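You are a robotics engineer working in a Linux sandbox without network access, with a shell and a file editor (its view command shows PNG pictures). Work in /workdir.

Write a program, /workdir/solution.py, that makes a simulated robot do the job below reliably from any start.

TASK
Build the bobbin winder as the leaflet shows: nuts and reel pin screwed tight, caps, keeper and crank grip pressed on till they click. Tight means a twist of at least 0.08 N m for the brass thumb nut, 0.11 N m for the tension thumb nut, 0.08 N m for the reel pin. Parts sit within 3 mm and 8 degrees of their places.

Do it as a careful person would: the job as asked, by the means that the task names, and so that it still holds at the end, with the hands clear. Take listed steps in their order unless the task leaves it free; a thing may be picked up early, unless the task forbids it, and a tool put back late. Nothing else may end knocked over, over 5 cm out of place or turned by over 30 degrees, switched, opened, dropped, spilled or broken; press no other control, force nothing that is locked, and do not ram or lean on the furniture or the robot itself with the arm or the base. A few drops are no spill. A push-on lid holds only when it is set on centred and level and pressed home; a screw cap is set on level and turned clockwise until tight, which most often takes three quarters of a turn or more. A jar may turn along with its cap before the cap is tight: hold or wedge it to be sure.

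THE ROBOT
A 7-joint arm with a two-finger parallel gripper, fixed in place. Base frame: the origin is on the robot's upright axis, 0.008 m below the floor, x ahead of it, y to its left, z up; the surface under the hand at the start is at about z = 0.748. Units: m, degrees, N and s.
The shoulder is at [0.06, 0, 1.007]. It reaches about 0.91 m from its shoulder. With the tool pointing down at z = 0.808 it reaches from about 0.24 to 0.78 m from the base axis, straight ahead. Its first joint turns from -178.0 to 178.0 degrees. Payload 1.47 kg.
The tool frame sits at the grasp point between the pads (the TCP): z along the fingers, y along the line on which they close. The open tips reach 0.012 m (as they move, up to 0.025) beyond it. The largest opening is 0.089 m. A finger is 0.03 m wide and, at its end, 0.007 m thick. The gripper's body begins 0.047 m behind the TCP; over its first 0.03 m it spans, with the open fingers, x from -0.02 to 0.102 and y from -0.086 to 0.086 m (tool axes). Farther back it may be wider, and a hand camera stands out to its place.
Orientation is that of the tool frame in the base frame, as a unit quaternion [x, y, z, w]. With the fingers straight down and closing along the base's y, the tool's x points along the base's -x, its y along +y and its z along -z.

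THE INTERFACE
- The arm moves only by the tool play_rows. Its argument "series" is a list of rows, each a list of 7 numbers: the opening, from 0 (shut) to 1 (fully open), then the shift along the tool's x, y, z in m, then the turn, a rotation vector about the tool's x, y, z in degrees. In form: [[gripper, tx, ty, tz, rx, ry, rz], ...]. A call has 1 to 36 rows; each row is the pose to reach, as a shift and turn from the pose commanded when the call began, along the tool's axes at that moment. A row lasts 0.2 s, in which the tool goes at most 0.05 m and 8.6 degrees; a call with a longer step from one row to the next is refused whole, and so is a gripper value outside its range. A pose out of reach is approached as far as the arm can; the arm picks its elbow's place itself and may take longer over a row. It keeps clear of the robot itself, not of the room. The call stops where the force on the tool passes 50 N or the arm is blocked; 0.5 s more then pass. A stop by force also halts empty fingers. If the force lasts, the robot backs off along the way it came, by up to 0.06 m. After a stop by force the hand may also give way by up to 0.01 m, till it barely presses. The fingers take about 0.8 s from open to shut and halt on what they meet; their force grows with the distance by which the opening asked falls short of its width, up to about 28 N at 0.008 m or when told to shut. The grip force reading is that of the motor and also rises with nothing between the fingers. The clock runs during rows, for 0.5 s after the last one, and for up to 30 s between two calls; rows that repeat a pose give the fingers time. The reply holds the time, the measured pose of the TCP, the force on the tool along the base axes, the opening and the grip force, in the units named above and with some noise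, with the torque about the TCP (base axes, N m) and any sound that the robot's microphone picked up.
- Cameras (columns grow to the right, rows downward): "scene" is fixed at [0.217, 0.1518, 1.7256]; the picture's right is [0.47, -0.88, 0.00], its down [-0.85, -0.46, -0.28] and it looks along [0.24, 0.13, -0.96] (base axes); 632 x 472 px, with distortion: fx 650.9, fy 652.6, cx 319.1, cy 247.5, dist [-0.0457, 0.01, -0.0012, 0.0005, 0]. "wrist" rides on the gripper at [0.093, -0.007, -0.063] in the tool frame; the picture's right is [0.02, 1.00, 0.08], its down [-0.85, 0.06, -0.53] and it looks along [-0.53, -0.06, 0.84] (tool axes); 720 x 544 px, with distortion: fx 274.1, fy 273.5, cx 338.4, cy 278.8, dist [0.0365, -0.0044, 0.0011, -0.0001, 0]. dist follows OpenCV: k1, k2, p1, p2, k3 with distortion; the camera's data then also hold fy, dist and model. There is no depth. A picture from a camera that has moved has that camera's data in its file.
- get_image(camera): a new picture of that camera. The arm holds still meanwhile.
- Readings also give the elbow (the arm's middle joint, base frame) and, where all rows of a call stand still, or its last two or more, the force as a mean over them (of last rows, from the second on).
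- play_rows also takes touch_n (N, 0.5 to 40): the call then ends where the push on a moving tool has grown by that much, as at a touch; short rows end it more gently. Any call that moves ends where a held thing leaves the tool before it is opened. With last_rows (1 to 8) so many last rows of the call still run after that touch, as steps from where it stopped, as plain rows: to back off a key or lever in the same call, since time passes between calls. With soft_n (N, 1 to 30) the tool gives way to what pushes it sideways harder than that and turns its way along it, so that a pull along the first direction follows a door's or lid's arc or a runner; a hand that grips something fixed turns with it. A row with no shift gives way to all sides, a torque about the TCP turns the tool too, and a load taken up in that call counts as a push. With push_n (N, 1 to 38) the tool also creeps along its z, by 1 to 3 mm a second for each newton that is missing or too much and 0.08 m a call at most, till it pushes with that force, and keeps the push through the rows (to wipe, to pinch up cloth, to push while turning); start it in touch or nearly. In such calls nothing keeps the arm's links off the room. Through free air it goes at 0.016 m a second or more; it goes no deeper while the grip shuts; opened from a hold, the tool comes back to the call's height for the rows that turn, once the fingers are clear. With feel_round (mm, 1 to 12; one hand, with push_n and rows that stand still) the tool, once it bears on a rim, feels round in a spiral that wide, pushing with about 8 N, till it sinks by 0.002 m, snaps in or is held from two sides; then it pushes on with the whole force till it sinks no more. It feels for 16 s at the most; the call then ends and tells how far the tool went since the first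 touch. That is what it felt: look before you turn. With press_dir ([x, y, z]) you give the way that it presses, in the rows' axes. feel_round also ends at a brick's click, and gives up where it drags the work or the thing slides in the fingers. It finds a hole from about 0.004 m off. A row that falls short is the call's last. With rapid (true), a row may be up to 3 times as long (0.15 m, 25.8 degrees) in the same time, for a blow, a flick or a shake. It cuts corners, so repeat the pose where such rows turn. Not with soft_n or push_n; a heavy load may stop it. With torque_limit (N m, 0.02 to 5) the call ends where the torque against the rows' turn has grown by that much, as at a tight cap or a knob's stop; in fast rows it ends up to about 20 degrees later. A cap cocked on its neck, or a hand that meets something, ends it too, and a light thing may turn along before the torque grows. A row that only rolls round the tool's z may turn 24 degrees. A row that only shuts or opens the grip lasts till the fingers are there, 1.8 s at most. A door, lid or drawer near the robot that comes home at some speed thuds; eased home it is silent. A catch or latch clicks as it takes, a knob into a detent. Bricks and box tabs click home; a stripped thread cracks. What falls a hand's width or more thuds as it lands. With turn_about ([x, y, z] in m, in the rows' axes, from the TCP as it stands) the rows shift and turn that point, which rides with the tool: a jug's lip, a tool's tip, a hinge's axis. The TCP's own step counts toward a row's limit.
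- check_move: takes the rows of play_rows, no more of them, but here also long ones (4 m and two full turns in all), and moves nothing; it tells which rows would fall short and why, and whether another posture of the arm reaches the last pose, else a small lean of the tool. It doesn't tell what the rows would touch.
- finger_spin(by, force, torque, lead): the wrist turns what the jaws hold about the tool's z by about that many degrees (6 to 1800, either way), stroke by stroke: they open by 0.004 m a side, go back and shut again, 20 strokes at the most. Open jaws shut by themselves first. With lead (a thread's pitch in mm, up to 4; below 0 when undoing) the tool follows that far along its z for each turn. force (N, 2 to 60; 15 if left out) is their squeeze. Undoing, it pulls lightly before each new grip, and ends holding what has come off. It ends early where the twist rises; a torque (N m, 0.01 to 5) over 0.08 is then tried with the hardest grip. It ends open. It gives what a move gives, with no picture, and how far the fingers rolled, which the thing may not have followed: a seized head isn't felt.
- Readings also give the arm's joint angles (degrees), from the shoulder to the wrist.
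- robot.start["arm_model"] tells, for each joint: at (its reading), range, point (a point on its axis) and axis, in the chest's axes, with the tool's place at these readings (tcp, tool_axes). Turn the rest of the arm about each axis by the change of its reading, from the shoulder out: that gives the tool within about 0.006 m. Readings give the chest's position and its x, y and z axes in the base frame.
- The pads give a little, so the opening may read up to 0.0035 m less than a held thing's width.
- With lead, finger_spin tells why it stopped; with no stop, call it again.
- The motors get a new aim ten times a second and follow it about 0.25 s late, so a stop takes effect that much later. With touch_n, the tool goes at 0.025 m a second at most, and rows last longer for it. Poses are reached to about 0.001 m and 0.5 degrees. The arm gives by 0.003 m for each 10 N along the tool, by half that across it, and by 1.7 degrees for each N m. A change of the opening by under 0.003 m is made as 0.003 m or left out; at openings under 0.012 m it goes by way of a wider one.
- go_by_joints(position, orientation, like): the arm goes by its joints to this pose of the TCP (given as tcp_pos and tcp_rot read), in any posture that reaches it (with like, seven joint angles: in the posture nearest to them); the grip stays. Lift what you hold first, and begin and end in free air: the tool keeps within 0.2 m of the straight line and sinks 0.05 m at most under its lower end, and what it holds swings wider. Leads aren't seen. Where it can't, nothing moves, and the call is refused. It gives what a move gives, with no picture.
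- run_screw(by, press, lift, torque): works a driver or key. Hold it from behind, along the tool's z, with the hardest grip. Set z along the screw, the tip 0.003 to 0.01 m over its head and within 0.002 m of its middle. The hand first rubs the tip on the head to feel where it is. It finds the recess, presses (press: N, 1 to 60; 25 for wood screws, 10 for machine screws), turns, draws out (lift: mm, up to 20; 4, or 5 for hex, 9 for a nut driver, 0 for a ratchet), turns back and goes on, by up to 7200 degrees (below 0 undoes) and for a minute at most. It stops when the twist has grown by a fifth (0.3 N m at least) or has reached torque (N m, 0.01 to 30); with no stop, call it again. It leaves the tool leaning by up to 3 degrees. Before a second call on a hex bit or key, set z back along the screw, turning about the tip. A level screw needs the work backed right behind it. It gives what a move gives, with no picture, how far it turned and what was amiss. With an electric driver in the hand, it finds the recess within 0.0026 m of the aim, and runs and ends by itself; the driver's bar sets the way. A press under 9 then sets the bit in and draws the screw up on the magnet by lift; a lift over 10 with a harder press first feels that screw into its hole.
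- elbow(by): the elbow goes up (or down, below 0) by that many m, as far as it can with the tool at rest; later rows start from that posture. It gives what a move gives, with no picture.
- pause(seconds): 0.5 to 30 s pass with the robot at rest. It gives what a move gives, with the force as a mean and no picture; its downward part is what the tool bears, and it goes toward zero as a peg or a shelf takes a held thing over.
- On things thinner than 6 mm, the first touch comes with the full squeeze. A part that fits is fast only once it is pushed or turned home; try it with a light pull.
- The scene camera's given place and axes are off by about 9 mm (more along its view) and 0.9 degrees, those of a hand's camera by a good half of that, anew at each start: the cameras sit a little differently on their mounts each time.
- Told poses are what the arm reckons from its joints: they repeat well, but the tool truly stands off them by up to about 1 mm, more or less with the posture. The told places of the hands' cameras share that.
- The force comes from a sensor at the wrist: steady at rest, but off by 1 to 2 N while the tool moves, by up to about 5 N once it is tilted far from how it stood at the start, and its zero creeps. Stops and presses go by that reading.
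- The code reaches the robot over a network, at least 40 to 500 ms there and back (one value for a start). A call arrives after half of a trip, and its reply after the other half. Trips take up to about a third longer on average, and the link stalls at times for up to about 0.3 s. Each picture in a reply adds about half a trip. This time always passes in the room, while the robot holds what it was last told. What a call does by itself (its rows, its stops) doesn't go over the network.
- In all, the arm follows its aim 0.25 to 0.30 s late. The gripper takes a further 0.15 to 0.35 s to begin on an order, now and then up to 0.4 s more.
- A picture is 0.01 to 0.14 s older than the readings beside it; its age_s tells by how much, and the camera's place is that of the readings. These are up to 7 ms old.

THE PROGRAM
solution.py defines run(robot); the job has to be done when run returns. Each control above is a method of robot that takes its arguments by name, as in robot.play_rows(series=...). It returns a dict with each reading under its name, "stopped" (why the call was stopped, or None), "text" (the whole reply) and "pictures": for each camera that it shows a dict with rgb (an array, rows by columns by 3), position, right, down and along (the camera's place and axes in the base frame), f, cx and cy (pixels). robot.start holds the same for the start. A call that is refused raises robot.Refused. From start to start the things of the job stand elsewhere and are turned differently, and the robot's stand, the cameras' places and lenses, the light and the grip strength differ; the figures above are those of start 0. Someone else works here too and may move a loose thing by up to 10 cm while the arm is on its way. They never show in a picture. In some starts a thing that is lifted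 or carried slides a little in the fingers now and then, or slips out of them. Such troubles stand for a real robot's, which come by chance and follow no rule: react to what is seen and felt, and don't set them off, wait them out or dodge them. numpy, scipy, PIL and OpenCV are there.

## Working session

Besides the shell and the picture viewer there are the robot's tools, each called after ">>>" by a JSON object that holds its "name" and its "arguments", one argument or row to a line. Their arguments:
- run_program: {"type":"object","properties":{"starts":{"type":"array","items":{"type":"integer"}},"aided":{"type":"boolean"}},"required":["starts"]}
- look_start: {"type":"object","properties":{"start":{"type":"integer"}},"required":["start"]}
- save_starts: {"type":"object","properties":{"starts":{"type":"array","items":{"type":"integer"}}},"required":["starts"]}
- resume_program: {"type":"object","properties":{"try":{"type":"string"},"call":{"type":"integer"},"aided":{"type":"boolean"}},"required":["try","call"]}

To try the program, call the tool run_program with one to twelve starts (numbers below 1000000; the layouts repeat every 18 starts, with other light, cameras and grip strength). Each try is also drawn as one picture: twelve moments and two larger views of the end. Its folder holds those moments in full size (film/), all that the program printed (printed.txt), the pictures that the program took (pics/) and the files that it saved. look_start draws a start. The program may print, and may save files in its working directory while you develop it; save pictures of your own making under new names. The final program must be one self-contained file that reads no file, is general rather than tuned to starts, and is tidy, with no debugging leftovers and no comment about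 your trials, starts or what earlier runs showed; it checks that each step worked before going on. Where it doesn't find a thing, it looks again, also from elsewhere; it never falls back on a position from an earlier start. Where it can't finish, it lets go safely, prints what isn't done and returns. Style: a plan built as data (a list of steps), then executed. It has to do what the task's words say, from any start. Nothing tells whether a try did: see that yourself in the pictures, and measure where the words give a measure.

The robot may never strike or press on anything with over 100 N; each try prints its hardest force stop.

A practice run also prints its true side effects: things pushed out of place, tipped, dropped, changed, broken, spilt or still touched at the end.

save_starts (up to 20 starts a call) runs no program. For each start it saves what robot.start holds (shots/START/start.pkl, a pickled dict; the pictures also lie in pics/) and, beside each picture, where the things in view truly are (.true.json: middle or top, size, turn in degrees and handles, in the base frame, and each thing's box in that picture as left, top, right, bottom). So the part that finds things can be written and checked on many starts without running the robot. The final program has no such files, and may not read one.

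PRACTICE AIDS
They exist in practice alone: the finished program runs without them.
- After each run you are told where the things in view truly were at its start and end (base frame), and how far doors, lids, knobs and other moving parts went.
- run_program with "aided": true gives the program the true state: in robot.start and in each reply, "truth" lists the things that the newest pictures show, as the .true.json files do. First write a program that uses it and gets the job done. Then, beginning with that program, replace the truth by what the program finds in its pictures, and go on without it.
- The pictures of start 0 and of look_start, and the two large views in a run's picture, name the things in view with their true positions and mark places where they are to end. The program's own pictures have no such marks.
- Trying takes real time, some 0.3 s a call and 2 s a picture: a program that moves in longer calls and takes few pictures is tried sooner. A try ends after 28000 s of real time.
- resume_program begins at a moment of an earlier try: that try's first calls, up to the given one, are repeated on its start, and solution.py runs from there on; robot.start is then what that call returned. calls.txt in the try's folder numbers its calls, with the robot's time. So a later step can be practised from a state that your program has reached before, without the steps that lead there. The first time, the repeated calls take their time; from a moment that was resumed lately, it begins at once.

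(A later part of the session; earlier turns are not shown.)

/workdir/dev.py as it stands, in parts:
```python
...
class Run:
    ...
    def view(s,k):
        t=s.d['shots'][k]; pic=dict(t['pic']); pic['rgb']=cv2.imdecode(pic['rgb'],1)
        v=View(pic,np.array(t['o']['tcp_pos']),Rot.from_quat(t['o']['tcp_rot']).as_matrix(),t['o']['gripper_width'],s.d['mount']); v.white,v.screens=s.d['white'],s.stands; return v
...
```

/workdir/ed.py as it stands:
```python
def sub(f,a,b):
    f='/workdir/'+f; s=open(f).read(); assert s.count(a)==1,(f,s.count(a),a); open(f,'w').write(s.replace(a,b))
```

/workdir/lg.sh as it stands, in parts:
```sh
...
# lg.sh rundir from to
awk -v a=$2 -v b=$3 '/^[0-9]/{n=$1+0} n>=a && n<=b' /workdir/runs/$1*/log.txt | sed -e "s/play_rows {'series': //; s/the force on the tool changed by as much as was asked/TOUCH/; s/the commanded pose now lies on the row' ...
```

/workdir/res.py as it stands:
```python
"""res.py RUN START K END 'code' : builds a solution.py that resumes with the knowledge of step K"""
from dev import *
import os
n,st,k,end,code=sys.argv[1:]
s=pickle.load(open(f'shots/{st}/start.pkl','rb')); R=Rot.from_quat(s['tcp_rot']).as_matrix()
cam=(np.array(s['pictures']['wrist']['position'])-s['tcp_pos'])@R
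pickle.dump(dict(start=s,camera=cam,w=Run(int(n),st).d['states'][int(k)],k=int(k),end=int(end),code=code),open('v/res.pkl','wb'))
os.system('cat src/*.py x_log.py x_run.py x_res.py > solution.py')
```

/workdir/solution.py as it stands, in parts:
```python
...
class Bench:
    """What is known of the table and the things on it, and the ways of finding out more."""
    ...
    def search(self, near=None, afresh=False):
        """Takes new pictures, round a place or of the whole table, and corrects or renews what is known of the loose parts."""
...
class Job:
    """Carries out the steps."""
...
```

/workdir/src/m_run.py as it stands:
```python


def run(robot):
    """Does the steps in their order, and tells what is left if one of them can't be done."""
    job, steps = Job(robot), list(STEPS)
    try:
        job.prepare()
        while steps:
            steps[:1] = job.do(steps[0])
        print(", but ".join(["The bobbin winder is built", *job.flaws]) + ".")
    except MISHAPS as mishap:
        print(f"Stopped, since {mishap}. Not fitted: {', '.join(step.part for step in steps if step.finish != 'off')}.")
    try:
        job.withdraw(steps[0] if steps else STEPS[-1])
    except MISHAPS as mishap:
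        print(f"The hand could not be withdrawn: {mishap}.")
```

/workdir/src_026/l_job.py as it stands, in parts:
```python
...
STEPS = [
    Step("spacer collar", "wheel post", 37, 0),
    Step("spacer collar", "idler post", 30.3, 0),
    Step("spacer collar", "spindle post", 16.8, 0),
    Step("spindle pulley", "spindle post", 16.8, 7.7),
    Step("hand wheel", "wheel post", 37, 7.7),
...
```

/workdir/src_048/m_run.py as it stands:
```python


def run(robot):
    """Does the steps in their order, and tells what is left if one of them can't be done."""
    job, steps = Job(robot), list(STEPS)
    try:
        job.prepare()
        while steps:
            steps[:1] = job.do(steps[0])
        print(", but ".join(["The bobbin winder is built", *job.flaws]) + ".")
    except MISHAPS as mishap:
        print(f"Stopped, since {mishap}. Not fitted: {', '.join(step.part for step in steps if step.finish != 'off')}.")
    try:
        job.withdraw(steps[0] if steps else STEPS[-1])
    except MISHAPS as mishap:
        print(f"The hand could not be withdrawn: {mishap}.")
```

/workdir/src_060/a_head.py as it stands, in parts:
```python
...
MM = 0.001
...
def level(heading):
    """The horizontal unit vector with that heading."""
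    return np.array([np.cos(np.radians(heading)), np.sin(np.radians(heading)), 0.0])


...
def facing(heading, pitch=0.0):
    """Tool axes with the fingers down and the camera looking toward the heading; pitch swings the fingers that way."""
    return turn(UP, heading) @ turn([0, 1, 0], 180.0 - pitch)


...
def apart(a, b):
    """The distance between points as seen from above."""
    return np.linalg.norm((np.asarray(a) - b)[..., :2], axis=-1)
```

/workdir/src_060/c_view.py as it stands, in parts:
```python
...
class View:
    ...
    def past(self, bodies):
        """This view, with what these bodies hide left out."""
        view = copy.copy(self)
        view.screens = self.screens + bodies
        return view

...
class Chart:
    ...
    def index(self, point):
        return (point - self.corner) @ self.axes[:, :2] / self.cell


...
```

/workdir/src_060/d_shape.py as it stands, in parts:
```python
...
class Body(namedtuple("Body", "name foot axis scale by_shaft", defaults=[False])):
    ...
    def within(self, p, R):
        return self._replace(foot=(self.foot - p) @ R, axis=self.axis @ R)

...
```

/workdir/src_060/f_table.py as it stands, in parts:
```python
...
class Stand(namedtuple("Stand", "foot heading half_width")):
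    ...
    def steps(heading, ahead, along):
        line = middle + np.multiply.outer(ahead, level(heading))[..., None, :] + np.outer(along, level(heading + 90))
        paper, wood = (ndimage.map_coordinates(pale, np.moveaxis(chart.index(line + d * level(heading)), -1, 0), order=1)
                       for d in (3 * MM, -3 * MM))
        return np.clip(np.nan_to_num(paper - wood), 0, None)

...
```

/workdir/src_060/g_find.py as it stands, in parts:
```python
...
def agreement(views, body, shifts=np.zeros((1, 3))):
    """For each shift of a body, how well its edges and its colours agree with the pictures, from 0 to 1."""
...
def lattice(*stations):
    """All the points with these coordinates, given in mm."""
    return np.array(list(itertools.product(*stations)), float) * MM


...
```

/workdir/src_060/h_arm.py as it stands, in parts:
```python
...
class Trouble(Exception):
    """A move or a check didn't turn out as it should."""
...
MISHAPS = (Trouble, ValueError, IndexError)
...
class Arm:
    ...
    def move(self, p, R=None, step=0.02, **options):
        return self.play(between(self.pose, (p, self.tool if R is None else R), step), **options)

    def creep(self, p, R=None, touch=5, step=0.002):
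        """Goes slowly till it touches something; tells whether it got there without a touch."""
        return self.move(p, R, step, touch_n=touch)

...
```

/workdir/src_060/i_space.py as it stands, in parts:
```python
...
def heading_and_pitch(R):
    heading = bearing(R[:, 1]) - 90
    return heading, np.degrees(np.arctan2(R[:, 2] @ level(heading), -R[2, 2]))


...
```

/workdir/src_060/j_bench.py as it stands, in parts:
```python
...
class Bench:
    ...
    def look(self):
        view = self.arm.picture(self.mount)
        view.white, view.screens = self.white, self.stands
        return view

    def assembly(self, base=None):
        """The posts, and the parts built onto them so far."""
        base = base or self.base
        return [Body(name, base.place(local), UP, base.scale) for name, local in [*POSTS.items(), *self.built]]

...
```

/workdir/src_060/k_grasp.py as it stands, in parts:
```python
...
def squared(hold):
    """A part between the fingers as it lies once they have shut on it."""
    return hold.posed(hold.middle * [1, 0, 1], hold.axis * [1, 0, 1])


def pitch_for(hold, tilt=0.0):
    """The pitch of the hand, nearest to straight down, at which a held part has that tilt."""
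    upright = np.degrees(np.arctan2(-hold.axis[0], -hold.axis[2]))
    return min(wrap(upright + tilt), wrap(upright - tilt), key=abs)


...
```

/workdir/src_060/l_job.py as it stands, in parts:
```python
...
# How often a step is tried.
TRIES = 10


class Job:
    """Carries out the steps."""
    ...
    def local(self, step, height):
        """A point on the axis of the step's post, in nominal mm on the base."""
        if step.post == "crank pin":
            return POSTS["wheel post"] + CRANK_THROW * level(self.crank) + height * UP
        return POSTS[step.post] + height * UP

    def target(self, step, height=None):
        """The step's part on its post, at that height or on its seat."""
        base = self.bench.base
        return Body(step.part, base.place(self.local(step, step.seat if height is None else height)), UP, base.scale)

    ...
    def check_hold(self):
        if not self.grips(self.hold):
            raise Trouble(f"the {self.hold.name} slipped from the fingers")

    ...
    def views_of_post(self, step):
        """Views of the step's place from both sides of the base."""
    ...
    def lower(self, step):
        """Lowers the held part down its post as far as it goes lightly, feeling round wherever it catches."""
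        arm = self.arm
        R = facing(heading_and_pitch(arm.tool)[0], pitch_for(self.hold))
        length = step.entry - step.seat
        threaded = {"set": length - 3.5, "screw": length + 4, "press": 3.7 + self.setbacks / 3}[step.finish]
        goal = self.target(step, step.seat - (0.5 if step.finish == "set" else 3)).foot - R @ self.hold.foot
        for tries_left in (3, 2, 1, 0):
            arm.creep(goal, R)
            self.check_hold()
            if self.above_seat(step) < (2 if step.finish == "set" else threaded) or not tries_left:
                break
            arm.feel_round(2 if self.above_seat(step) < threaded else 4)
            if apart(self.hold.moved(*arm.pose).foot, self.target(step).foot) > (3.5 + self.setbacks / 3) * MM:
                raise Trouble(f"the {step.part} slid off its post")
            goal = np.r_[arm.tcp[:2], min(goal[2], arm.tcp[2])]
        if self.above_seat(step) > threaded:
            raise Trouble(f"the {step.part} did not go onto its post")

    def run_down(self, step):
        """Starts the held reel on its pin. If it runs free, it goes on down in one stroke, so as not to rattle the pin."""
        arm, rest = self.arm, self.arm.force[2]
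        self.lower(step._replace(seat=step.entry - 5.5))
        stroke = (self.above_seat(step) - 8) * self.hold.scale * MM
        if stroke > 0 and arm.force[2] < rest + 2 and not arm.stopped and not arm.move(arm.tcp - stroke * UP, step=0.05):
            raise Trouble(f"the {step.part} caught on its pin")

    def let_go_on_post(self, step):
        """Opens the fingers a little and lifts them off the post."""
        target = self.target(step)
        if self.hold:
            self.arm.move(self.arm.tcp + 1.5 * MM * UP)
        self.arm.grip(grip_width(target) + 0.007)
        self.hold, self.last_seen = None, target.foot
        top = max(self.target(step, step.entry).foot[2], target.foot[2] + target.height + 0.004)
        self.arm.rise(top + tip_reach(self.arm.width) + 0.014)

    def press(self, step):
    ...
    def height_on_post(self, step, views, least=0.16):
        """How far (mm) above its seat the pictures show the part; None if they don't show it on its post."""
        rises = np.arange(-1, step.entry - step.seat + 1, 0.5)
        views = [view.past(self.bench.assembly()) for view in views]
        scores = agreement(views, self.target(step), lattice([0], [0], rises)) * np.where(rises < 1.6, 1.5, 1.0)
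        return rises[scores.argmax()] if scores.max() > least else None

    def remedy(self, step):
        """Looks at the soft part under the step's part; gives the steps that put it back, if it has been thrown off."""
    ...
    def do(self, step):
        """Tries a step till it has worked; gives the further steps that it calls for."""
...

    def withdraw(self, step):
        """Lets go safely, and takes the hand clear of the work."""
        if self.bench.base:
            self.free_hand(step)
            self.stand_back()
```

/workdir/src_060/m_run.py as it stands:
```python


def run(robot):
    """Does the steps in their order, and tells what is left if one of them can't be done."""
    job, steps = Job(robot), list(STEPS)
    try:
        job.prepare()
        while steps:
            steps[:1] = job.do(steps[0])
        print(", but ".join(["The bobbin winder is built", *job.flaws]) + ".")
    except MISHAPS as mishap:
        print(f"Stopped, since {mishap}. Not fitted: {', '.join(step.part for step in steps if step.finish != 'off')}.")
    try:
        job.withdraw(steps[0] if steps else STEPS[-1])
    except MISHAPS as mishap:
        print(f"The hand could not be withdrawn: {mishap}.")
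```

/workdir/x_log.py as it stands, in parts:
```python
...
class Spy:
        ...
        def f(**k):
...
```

```bash
cd /workdir && python3 - <<'EOF'
from ed import sub
s=open('src/l_job.py').read()
a=s.index('    def run_down'); b=s.index('    def let_go_on_post')
s=s[:a]+'''    def run_down(self, step):
        """Probes for the pin with the held reel. Once that runs free, it goes down in one stroke, not to rattle the pin."""
        arm = self.arm
        R = facing(heading_and_pitch(arm.tool)[0], pitch_for(self.hold))
        heights = step.entry + 4, step.entry - 5.5, step.seat + 8
        for shift in PROBES:
            over, started, down = (self.target(step, height).foot - R @ self.hold.foot + shift for height in heights)
            arm.creep(over, R)
            self.check_hold()
            rest = arm.force
            if arm.creep(started, R) and np.linalg.norm(arm.force - rest) < 2.2:
                if not arm.move(down, R, 0.05):
                    raise Trouble(f"the {step.part} caught on its pin")
                return
            arm.move(over, R)
        raise Trouble(f"the {step.part} did not go onto its pin")

'''+s[b:]
open('src/l_job.py','w').write(s)
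sub('src/l_job.py','min(goal[2], arm.tcp[2])','goal[2]')
sub('src/l_job.py','''TRIES = 10
''','''TRIES = 10
# Where the reel is tried in turn, round the spot at which its pin is thought to be.
PROBES = sorted(lattice(np.linspace(-2.6, 2.6, 5), np.linspace(-2.6, 2.6, 5), [0]), key=np.linalg.norm)
''')
sub('src/l_job.py','''        rises = np.arange(-1, step.entry - step.seat + 1, 0.5)
        views = [view.past(self.bench.assembly()) for view in views]
        scores = agreement(views, self.target(step), lattice([0], [0], rises)) * np.where(rises < 1.6, 1.5, 1.0)
''','''        part, rises = self.target(step), np.arange(-1, step.entry - step.seat + 1, 0.5)
        others = [body for body in self.bench.assembly() if body.name != part.name or not np.allclose(body.foot, part.foot)]
        views = [view.past(others) for view in views]
        scores = agreement(views, part, lattice([0], [0], rises)) * np.where(rises < 1.6, 1.5, 1.0)
''')
sub('src/l_job.py','''    def withdraw(self, step):''','''    def inspect(self):
        """Looks the finished winder over: the top part on every post has to be on its seat still."""
        views = []
        for step in {step.post: step for step in STEPS}.values():
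            if not views or self.height_on_post(step, views) is None:
                views = self.views_of_post(step)
                if self.height_on_post(step, views) is None:
                    self.flaws.add(f"the {step.part} is no longer seen on its seat")

    def withdraw(self, step):''')
sub('src/m_run.py','''        print(", but ".join(["The bobbin winder is built", *job.flaws]) + ".")
    except MISHAPS as mishap:
        print(f"Stopped, since {mishap}. Not fitted: {', '.join(step.part for step in steps if step.finish != 'off')}.")
''','''        job.inspect()
        print(f"Not right: {'; '.join(sorted(job.flaws))}." if job.flaws else "The bobbin winder is built.")
    except MISHAPS as mishap:
        left = [step.part for step in steps if step.finish != "off"] + ["the last look"]
        print(f"Stopped: {'; '.join([str(mishap), *sorted(job.flaws)])}. Not done: {', '.join(left)}.")
''')
EOF
awk 'length>128' src/*.py; python3 - <<'EOF'
from dev import *
d=Run(48,'3054').d; print([s['n'] for s in d['states']])
EOF
cat > v/code.py <<'EOF'
step=STEPS[17]; rng=np.random.default_rng(5); robot=arm.robot; arm.opening=0
b.loose=[x for x in b.loose if x.name!='thread reel']
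hold=job.target(step,step.entry+6).within(*arm.pose); R0=facing(heading_and_pitch(arm.tool)[0]); hold=squared(hold)
for k in range(40):
    e=np.r_[rng.uniform(0,2.6)*level(rng.uniform(0,360))[:2],rng.uniform(-1,1)]*MM
    job.hold=hold._replace(foot=hold.foot+e); n=robot.n
    try: job.run_down(step)
    except Trouble as t: print(t,end=' ')
    n=(robot.n-n)//3; arm.move(np.r_[arm.tcp[:2],.884],R0)
    b.look(); robot.shots.clear(); T={t['name']:t for t in robot.truth}; f=T.get('felt washer'); p=T.get('reel pin')
    off=f and p and apart(f['centre'],p['centre'])*1e3
    print('%.1f:%d'%(apart(e,0)*1e3,n),off and round(off),f and int(f['yaw']),end='|',flush=True)
    if off and off>4: break
steps.clear(); raise SystemExit
EOF
python3 res.py 48 3054 17 18 "$(cat v/code.py)"
```

```text
[52, 68, 84, 100, 116, 141, 157, 246, 272, 362, 379, 407, 426, 446, 462, 543, 625, 640, 661]
```

>>> {"name": "resume_program", "arguments": {
  "try": "048_start3054",
  "call": 651,
  "aided": true
}}

```text
start 3054: the program ran to its end; ended at 3281 s after 1445 calls; force stops 1, the hardest at 52 N; side effects: bw reel is still touched; picture: runs/063_start3054/film.png
truly, at the start (base frame, m): winder base middle [0.449, 0.315, 0.77], turned -44.0 degrees; spacer collar middle [0.328, 0.327, 0.749], turned -120.0 degrees; spacer collar middle [0.311, 0.387, 0.749], turned 159.0 degrees; spacer collar middle [0.26, 0.449, 0.755], turned -155.0 degrees; hand wheel middle [0.433, 0.464, 0.758], turned -46.0 degrees; idler wheel middle [0.244, 0.301, 0.752], turned 57.0 degrees; spindle pulley middle [0.358, 0.24, 0.761], turned 145.0 degrees; bobbin middle [0.473, 0.193, 0.751], turned 149.0 degrees; tension disc middle [0.495, 0.116, 0.759], turned -47.0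 degrees; tension disc middle [0.545, 0.075, 0.759], turned -49.0 degrees; tension spring middle [0.568, 0.136, 0.757], turned -24.0 degrees; felt washer middle [0.615, 0.159, 0.76], turned -49.0 degrees; thread reel middle [0.372, 0.166, 0.768], turned -79.0 degrees; brass thumb nut middle [0.174, 0.433, 0.757], turned 110.0 degrees; crank grip middle [0.526, 0.352, 0.752], turned -4.0 degrees; idler cap middle [0.413, 0.242, 0.751], turned 107.0 degrees
truly, at the end (base frame, m): winder base middle [0.447, 0.314, 0.77], turned -45.0 degrees; hand wheel middle [0.4, 0.361, 0.778], turned -45.0 degrees; idler wheel middle [0.434, 0.327, 0.773], turned 62.0 degrees; spindle pulley middle [0.452, 0.309, 0.781], turned 142.0 degrees; bobbin middle [0.452, 0.309, 0.783], turned -153.0 degrees; tension disc middle [0.466, 0.271, 0.768], turned -31.0 degrees; tension disc middle [0.467, 0.271, 0.77], turned -28.0 degrees; tension spring middle [0.467, 0.27, 0.777], turned -13.0 degrees; felt washer middle [0.514, 0.268, 0.778], turned 50.0 degrees; thread reel middle [0.519, 0.273, 0.865], turned -78.0 degrees; brass thumb nut middle [0.4, 0.361, 0.791], turned 52.0 degrees; crank grip middle [0.416, 0.345, 0.788], turned 119.0 degrees; idler cap middle [0.434, 0.327, 0.785], turned 130.0 degrees; bobbin keeper middle [0.452, 0.309, 0.795], turned -64.0 degrees; tension thumb nut middle [0.467, 0.27, 0.788], turned 134.0 degrees; reel pin middle [0.515, 0.268, 0.796], turned 113.0 degrees
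2.1:6 None 47|0.7:1 None 47|1.1:1 None 50|2.6:11 None 50|1.1:1 None 50|2.2:18 None 49|1.8:6 None 49|0.7:16 None 49|the thread reel did not go onto its pin 1.8:25 None 49|the thread reel did not go onto its pin 2.3:25 None 49|1.8:14 None 49|1.1:6 None 49|2.1:3 None 49|the thread reel did not go onto its pin 1.8:25 None 49|0.6:11 None 49|the thread reel did not go onto its pin 1.3:25 None 49|0.0:16 None 49|2.2:11 None 49|1.0:16 None 49|0.6:22 None 49|the thread reel did not go onto its pin 1.8:25 None 49|1.7:6 None 49|1.7:11 None 49|0.5:22 None 49|the thread reel did not go onto its pin 1.0:25 None 49|the thread reel did not go onto its pin 2.4:25 None 49|2.1:2 None 49|2.2:3 None 49|1.2:14 None 49|1.0:10 None 50|1.6:10 None 50|0.9:6 None 50|2.1:1 None 50|0.2:6 None 50|0.4:6 None 50|1.3:6 None 50|2.2:1 None 50|0.1:6 None 50|0.9:10 None 50|the thread reel caught on its pin 1.2:1 None 50|
```

```bash
cd /workdir; cp sol_060.py solution.py; grep -v "^#" runs/063_start3054/log.txt | tail -6 | sed "s/play_rows {'series': //; s/ J[-0-9,]* .*of: \[[^]]*\]//" | cut -c1-200; cat > t68.py <<'EOF'
import re,sys,numpy as np
L=[l for l in open(f'runs/{sys.argv[1]}/log.txt') if l[0]!='#']
rec=[]
for l in L:
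    m=re.search(r"\((\d+), \[([^\]]*)\]\).*?\} \[([^\]]*)\] h.* F \[([^\]]*)\] T \[([^\]]*)\]",l)
    rec.append(m and dict(n=int(l.split()[0]),rows=int(m[1]),row=eval(m[2]),p=np.array(eval(m[3]))*1e3,F=np.array(eval(m[4])),T=np.array(eval(m[5])),stop='stopped' in l,touch='touch_n' in l))
trials=[[]]
for i,r in enumerate(rec):
    if not r: trials.append([]); continue
    if r['touch'] and r['row'][3]>.006 and rec[i-1] and rec[i-1]['touch']:
        trials[-1].append((r['p'],r['F']-rec[i-1]['F'],r['stop'],bool(rec[i+1] and rec[i+1]['row'][3]>.03),rec[i-1]['p'],r['T']-rec[i-1]['T']))
ok=[t[-1][0] for t in trials if t and t[-1][3]]
print(np.round(np.array(ok)[::3]-[516,268,870],1).tolist())
rows=[]
for k,t in enumerate(trials):
    near=[u[-1][0] for u in trials[max(k-3,0):k+4] if u and u[-1][3]]
    c=np.median(near,0)
    for p,F,stop,acc,q,T in t: rows.append((np.hypot(*(p-c)[:2]),stop,acc,p[2]-870,F[2],np.hypot(*F[:2])))
rows=np.array(rows)
for a in np.arange(0,3,.4):
    s=rows[(rows[:,0]>=a)&(rows[:,0]<a+.4)]
    print('%.1f n=%d stop=%d acc=%d'%(a,len(s),s[:,1].sum(),s[:,2].sum()),'neither:',np.round(s[(s[:,1]==0)&(s[:,2]==0)][:4,3:],1).tolist())
print('accepted',np.round(rows[rows[:,2]==1][:,3:],1).tolist()[-6:]); print('stop z',np.percentile(rows[rows[:,1]==1][:,3],[5,50,95]))
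EOF
python3 t68.py 063_start3054
```

```text
1440 PIC 0
1441 t3277 r3841 (3, [0.0, 0.0, 0.0014, 0.0044, 0.2554, -0.4286, -0.001]), 'touch_n': 5} [0.5157, 0.2696, 0.8798] h-44 p0 F [-0.9, -2.0, 0.9] T [0.32, -0.14, 0.01] w 0.0296 27.7 J2,19,31
1442 t3278 r3843 (5, [0.0, 0.0002, -0.0005, 0.0082, 0.0242, -0.0865, 0.106]), 'touch_n': 5} [0.5151, 0.2695, 0.8736] h-44 p0 F [-1.1, -2.5, 2.3] T [0.4, -0.16, 0.02] w 0.0296 27.9 J2,19,30
1443 t3280 r3848 (1, [0.0, 0.0, -0.0001, 0.0417, 0.1299, -0.1299, -0.0006])} [0.5194, 0.2731, 0.8723] h-44 p1 F [-1.1, -2.6, 1.8] T [0.38, -0.17, 0.01] w 0.0296 28.0 J3,20,30 stops so far: 1, the hard
1444 t3280 r3850 (1, [0.0, -0.0002, 0.0, -0.0117, 0.091, 0.8291, 0.0007])} [0.5185, 0.2731, 0.8834] h-44 p0 F [-1.5, -2.2, 0.4] T [0.35, -0.23, 0.01] w 0.0296 28.4 J2,19,31 stops so far: 1, the hardes
1445 PIC 0
[[1.4, 1.0, 1.2], [0.8, 0.1, 0.1], [-0.4, -2.5, 2.5], [-2.0, -2.1, 0.8], [-0.7, -2.0, 0.7], [-1.4, -2.0, 1.4], [-2.2, -2.1, 1.6], [-1.3, -1.8, 1.3], [-0.5, -0.6, 0.9], [-0.2, -0.1, 0.6], [-1.4, -1.1, 0.9]]
0.0 n=11 stop=0 acc=10 neither: [[2.8, 2.2, 1.7]]
0.4 n=20 stop=6 acc=13 neither: [[2.4, 4.1, 2.1]]
0.8 n=23 stop=10 acc=8 neither: [[1.3, 0.7, 2.5], [3.9, 3.2, 0.3], [3.7, 2.7, 0.4], [3.6, 2.4, 1.2]]
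1.2 n=15 stop=7 acc=1 neither: [[4.6, 3.8, 0.7], [3.9, 4.1, 1.1], [3.8, 3.3, 1.0], [4.0, 3.8, 1.8]]
1.6 n=34 stop=22 acc=1 neither: [[1.7, 1.5, 2.7], [4.5, 3.5, 0.9], [4.6, 4.3, 0.8], [3.8, 3.9, 1.3]]
2.0 n=28 stop=18 acc=0 neither: [[4.5, 3.8, 1.8], [4.5, 4.5, 1.1], [4.0, 2.3, 0.7], [3.8, 3.5, 1.1]]
2.4 n=42 stop=25 acc=0 neither: [[4.6, 4.1, 1.3], [4.6, 2.9, 1.3], [3.9, 4.2, 1.0], [4.0, 2.5, 0.6]]
2.8 n=35 stop=21 acc=0 neither: [[4.8, 3.8, 1.1], [4.5, 3.4, 0.2], [4.5, 3.4, 0.9], [4.0, 3.7, 0.4]]
accepted [[0.6, -0.3, 0.4], [1.0, 0.6, 1.5], [1.0, 0.5, 0.2], [0.9, 0.0, 0.3], [1.5, -0.1, 1.0], [3.6, 1.4, 0.5]]
stop z [3.6 4.4 4.8]
```

```bash
cd /workdir && python3 - <<'EOF'
from ed import sub
sub('src/l_job.py','lattice(np.linspace(-2.6, 2.6, 5), np.linspace(-2.6, 2.6, 5), [0])','lattice(range(-3, 4), range(-3, 4), [0])')
sub('src/l_job.py','step.entry - 5.5, step.seat + 8','step.entry - 6, step.seat + 8')
sub('src/l_job.py','if arm.creep(started, R) and np.linalg.norm(arm.force - rest) < 2.2:','if arm.creep(started, R) and arm.tcp[2] < started[2] + 1.2 * MM and np.linalg.norm(arm.force - rest) < 2.2:')
s=open('v/code.py').read()
s=s.replace('range(40)','range(7)').replace('rng.uniform(0,2.6)','rng.uniform(0,2.)')
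s=s.replace("hold=job.target(step,step.entry+6).within(*arm.pose); R0=facing(heading_and_pitch(arm.tool)[0]);","R0=facing(heading_and_pitch(arm.tool)[0]); hold=job.target(step,step.entry+6).within(np.array([.5168,.2686,.8815]),R0);")
s=s.replace("steps.clear(); raise SystemExit","""job.hold=hold; job.run_down(step); job.lower(step); job.let_go_on_post(step); print(job.remedy(step)); b.missing.remove(step.part); b.built.append((step.part,job.local(step,step.seat)))
job.do(STEPS[18]); job.inspect(); steps.clear()""")
open('v/code.py','w').write(s)
EOF
awk 'length>128' src/*.py; python3 res.py 48 3054 17 18 "$(cat v/code.py)"
```

```text
(no output)
```

>>> {"name": "resume_program", "arguments": {
  "try": "048_start3054",
  "call": 651,
  "aided": true
}}

```text
start 3054: the program crashed; ended at 1533 s after 89 calls; force stops 0; side effects: none; picture: runs/064_start3054/film.png
truly, at the start (base frame, m): winder base middle [0.449, 0.315, 0.77], turned -44.0 degrees; spacer collar middle [0.328, 0.327, 0.749], turned -120.0 degrees; spacer collar middle [0.311, 0.387, 0.749], turned 159.0 degrees; spacer collar middle [0.26, 0.449, 0.755], turned -155.0 degrees; hand wheel middle [0.433, 0.464, 0.758], turned -46.0 degrees; idler wheel middle [0.244, 0.301, 0.752], turned 57.0 degrees; spindle pulley middle [0.358, 0.24, 0.761], turned 145.0 degrees; bobbin middle [0.473, 0.193, 0.751], turned 149.0 degrees; tension disc middle [0.495, 0.116, 0.759], turned -47.0 degrees; tension disc middle [0.545, 0.075, 0.759], turned -49.0 degrees; tension spring middle [0.568, 0.136, 0.757], turned -24.0 degrees; felt washer middle [0.615, 0.159, 0.76], turned -49.0 degrees; thread reel middle [0.372, 0.166, 0.768], turned -79.0 degrees; brass thumb nut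 middle [0.174, 0.433, 0.757], turned 110.0 degrees; crank grip middle [0.526, 0.352, 0.752], turned -4.0 degrees; idler cap middle [0.413, 0.242, 0.751], turned 107.0 degrees
truly, at the end (base frame, m): winder base middle [0.447, 0.314, 0.77], turned -45.0 degrees; spacer collar middle [0.453, 0.308, 0.762], turned 175.0 degrees; hand wheel middle [0.401, 0.36, 0.778], turned -45.0 degrees; idler wheel middle [0.435, 0.326, 0.773], turned 62.0 degrees; spindle pulley middle [0.453, 0.308, 0.781], turned 142.0 degrees; bobbin middle [0.453, 0.308, 0.783], turned -153.0 degrees; tension disc middle [0.467, 0.27, 0.768], turned -31.0 degrees; tension disc middle [0.467, 0.27, 0.77], turned -28.0 degrees; tension spring middle [0.468, 0.269, 0.777], turned -13.0 degrees; thread reel middle [0.516, 0.267, 0.802], turned -72.0 degrees; brass thumb nut middle [0.401, 0.36, 0.791], turned 51.0 degrees; crank grip middle [0.416, 0.345, 0.788], turned 119.0 degrees; idler cap middle [0.435, 0.326, 0.785], turned 130.0 degrees; bobbin keeper middle [0.453, 0.308, 0.795], turned -64.0 degrees; tension thumb nut middle [0.467, 0.27, 0.788], turned 133.0 degrees; reel pin middle [0.515, 0.267, 0.796], turned 113.0 degrees
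1.6:2 1 47|0.6:1 1 88|0.8:1 0.0 89|2.0:6 0.0 89|0.9:1 0.0 89|1.7:3 0.0 89|1.4:2 0.0 89|[]
Traceback (most recent call last):
  File "solution.py", line 2595, in run
    exec(st['code'],dict(globals(),job=job,b=b,steps=steps,arm=job.arm))
    ~~~~^^^^^^^^^^^^^^^^^^^^^^^^^^^^^^^^^^^^^^^^^^^^^^^^^^^^^^^^^^^^^^^^
  File "<string>", line 14, in <module>
ValueError: list.remove(x): x not in list
```

```bash
cd /workdir && python3 - <<'EOF'
from ed import sub
sub('src/l_job.py','step.entry - 6, step.seat + 8','step.entry - 5.5, step.seat + 8')
s=open('v/code.py').read()
s=s.replace('range(7)','range(0)').replace(' b.missing.remove(step.part);','')
open('v/code.py','w').write(s)
EOF
python3 res.py 48 3054 17 18 "$(cat v/code.py)"
```

```text
(no output)
```

>>> {"name": "resume_program", "arguments": {
  "try": "048_start3054",
  "call": 651,
  "aided": true
}}

```text
start 3054: the program ran to its end; ended at 1492 s after 45 calls; force stops 0; side effects: none; picture: runs/065_start3054/film.png
truly, at the start (base frame, m): winder base middle [0.449, 0.315, 0.77], turned -44.0 degrees; spacer collar middle [0.328, 0.327, 0.749], turned -120.0 degrees; spacer collar middle [0.311, 0.387, 0.749], turned 159.0 degrees; spacer collar middle [0.26, 0.449, 0.755], turned -155.0 degrees; hand wheel middle [0.433, 0.464, 0.758], turned -46.0 degrees; idler wheel middle [0.244, 0.301, 0.752], turned 57.0 degrees; spindle pulley middle [0.358, 0.24, 0.761], turned 145.0 degrees; bobbin middle [0.473, 0.193, 0.751], turned 149.0 degrees; tension disc middle [0.495, 0.116, 0.759], turned -47.0 degrees; tension disc middle [0.545, 0.075, 0.759], turned -49.0 degrees; tension spring middle [0.568, 0.136, 0.757], turned -24.0 degrees; felt washer middle [0.615, 0.159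, 0.76], turned -49.0 degrees; thread reel middle [0.372, 0.166, 0.768], turned -79.0 degrees; brass thumb nut middle [0.174, 0.433, 0.757], turned 110.0 degrees; crank grip middle [0.526, 0.352, 0.752], turned -4.0 degrees; idler cap middle [0.413, 0.242, 0.751], turned 107.0 degrees
truly, at the end (base frame, m): winder base middle [0.448, 0.315, 0.77], turned -44.0 degrees; hand wheel middle [0.401, 0.361, 0.778], turned -45.0 degrees; idler wheel middle [0.435, 0.327, 0.773], turned 62.0 degrees; spindle pulley middle [0.454, 0.309, 0.781], turned 142.0 degrees; bobbin middle [0.454, 0.309, 0.783], turned -153.0 degrees; tension disc middle [0.468, 0.271, 0.768], turned -30.0 degrees; tension disc middle [0.468, 0.271, 0.77], turned -27.0 degrees; tension spring middle [0.469, 0.27, 0.777], turned -12.0 degrees; felt washer middle [0.516, 0.269, 0.778], turned 47.0 degrees; thread reel middle [0.516, 0.269, 0.802], turned -74.0 degrees; brass thumb nut middle [0.401, 0.361, 0.791], turned 52.0 degrees; crank grip middle [0.417, 0.346, 0.788], turned 120.0 degrees; idler cap middle [0.435, 0.327, 0.785], turned 131.0 degrees; bobbin keeper middle [0.454, 0.309, 0.795], turned -64.0 degrees; tension thumb nut middle [0.469, 0.271, 0.788], turned 134.0 degrees; reel pin middle [0.516, 0.269, 0.796], turned 114.0 degrees
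[]
done set()
```

```bash
cd /workdir && cat src/*.py > solution.py && cp solution.py sol_066.py && awk 'length>128' solution.py; tail -14 runs/065_start3054/log.txt | grep "^#\|PIC" | tr '\n' ';'; echo; sed -n '/class Run/,/^def /p' dev.py | head -30
```

```text
40 PIC 5;42 PIC 6;# onpost 1.0;# onpost 1.5;# onpost 0.5;# onpost 0.0;# onpost 0.0;# onpost 1.5;45 PIC 7;
class Run:
    def __init__(s,n,start=''):
        s.d=d=pickle.load(open(rundir(n,start)+'/shots.pkl','rb')); s.base=Base(*d['base']); s.stands=[Stand(*t) for t in d['stands']]
        s.loose=[Body(*t) for t in d['loose']]; s.fitted=[Body(*t) for t in d['fitted']]; s.n=len(d['shots'])
    def view(s,k):
        t=s.d['shots'][k]; pic=dict(t['pic']); pic['rgb']=cv2.imdecode(pic['rgb'],1)
        v=View(pic,np.array(t['o']['tcp_pos']),Rot.from_quat(t['o']['tcp_rot']).as_matrix(),t['o']['gripper_width'],s.d['mount']); v.white,v.screens=s.d['white'],s.stands; return v
    def views(s,a=0,b=None): return [s.view(k) for k in range(s.n)[a:b]]
Bench.on_table=lambda b,d,a:b.stands[0].place(d,a)
def clean_views(run,a=0,b=9999):
```

```bash
cd /workdir && cat > t69.py <<'EOF'
from dev import *
r=Run(65,'3054'); job=Job.__new__(Job); b=job.bench=Bench.__new__(Bench); job.crank=0.; b.base=r.base; b.built=r.d['built']
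o=Run(48,'3054'); ns=[s['n'] for s in o.d['shots']]
top=list({s.post:s for s in STEPS}.values())
print([s.part for s in top])
print('finished',[job.height_on_post(s,r.views(5,7)) for s in top])
k=[i for i,n in enumerate(ns) if 272<n<362][:2]
print('before grip',[ns[i] for i in k],[job.height_on_post(s,[o.view(i) for i in k]) for s in top])
EOF
python3 t69.py; cmp solution.py sol_066.py
```

```text
['brass thumb nut', 'idler cap', 'bobbin keeper', 'crank grip', 'tension thumb nut', 'reel cap']
finished [np.float64(1.0), np.float64(1.5), np.float64(0.5), np.float64(0.0), np.float64(0.0), np.float64(1.5)]
before grip [276, 278] [np.float64(0.5), np.float64(1.5), None, None, None, None]
```

```bash
cd /workdir && cmp solution.py sol_066.py && echo same; ls runs | tail -3
```

```text
same
063_start3054
064_start3054
065_start3054
```

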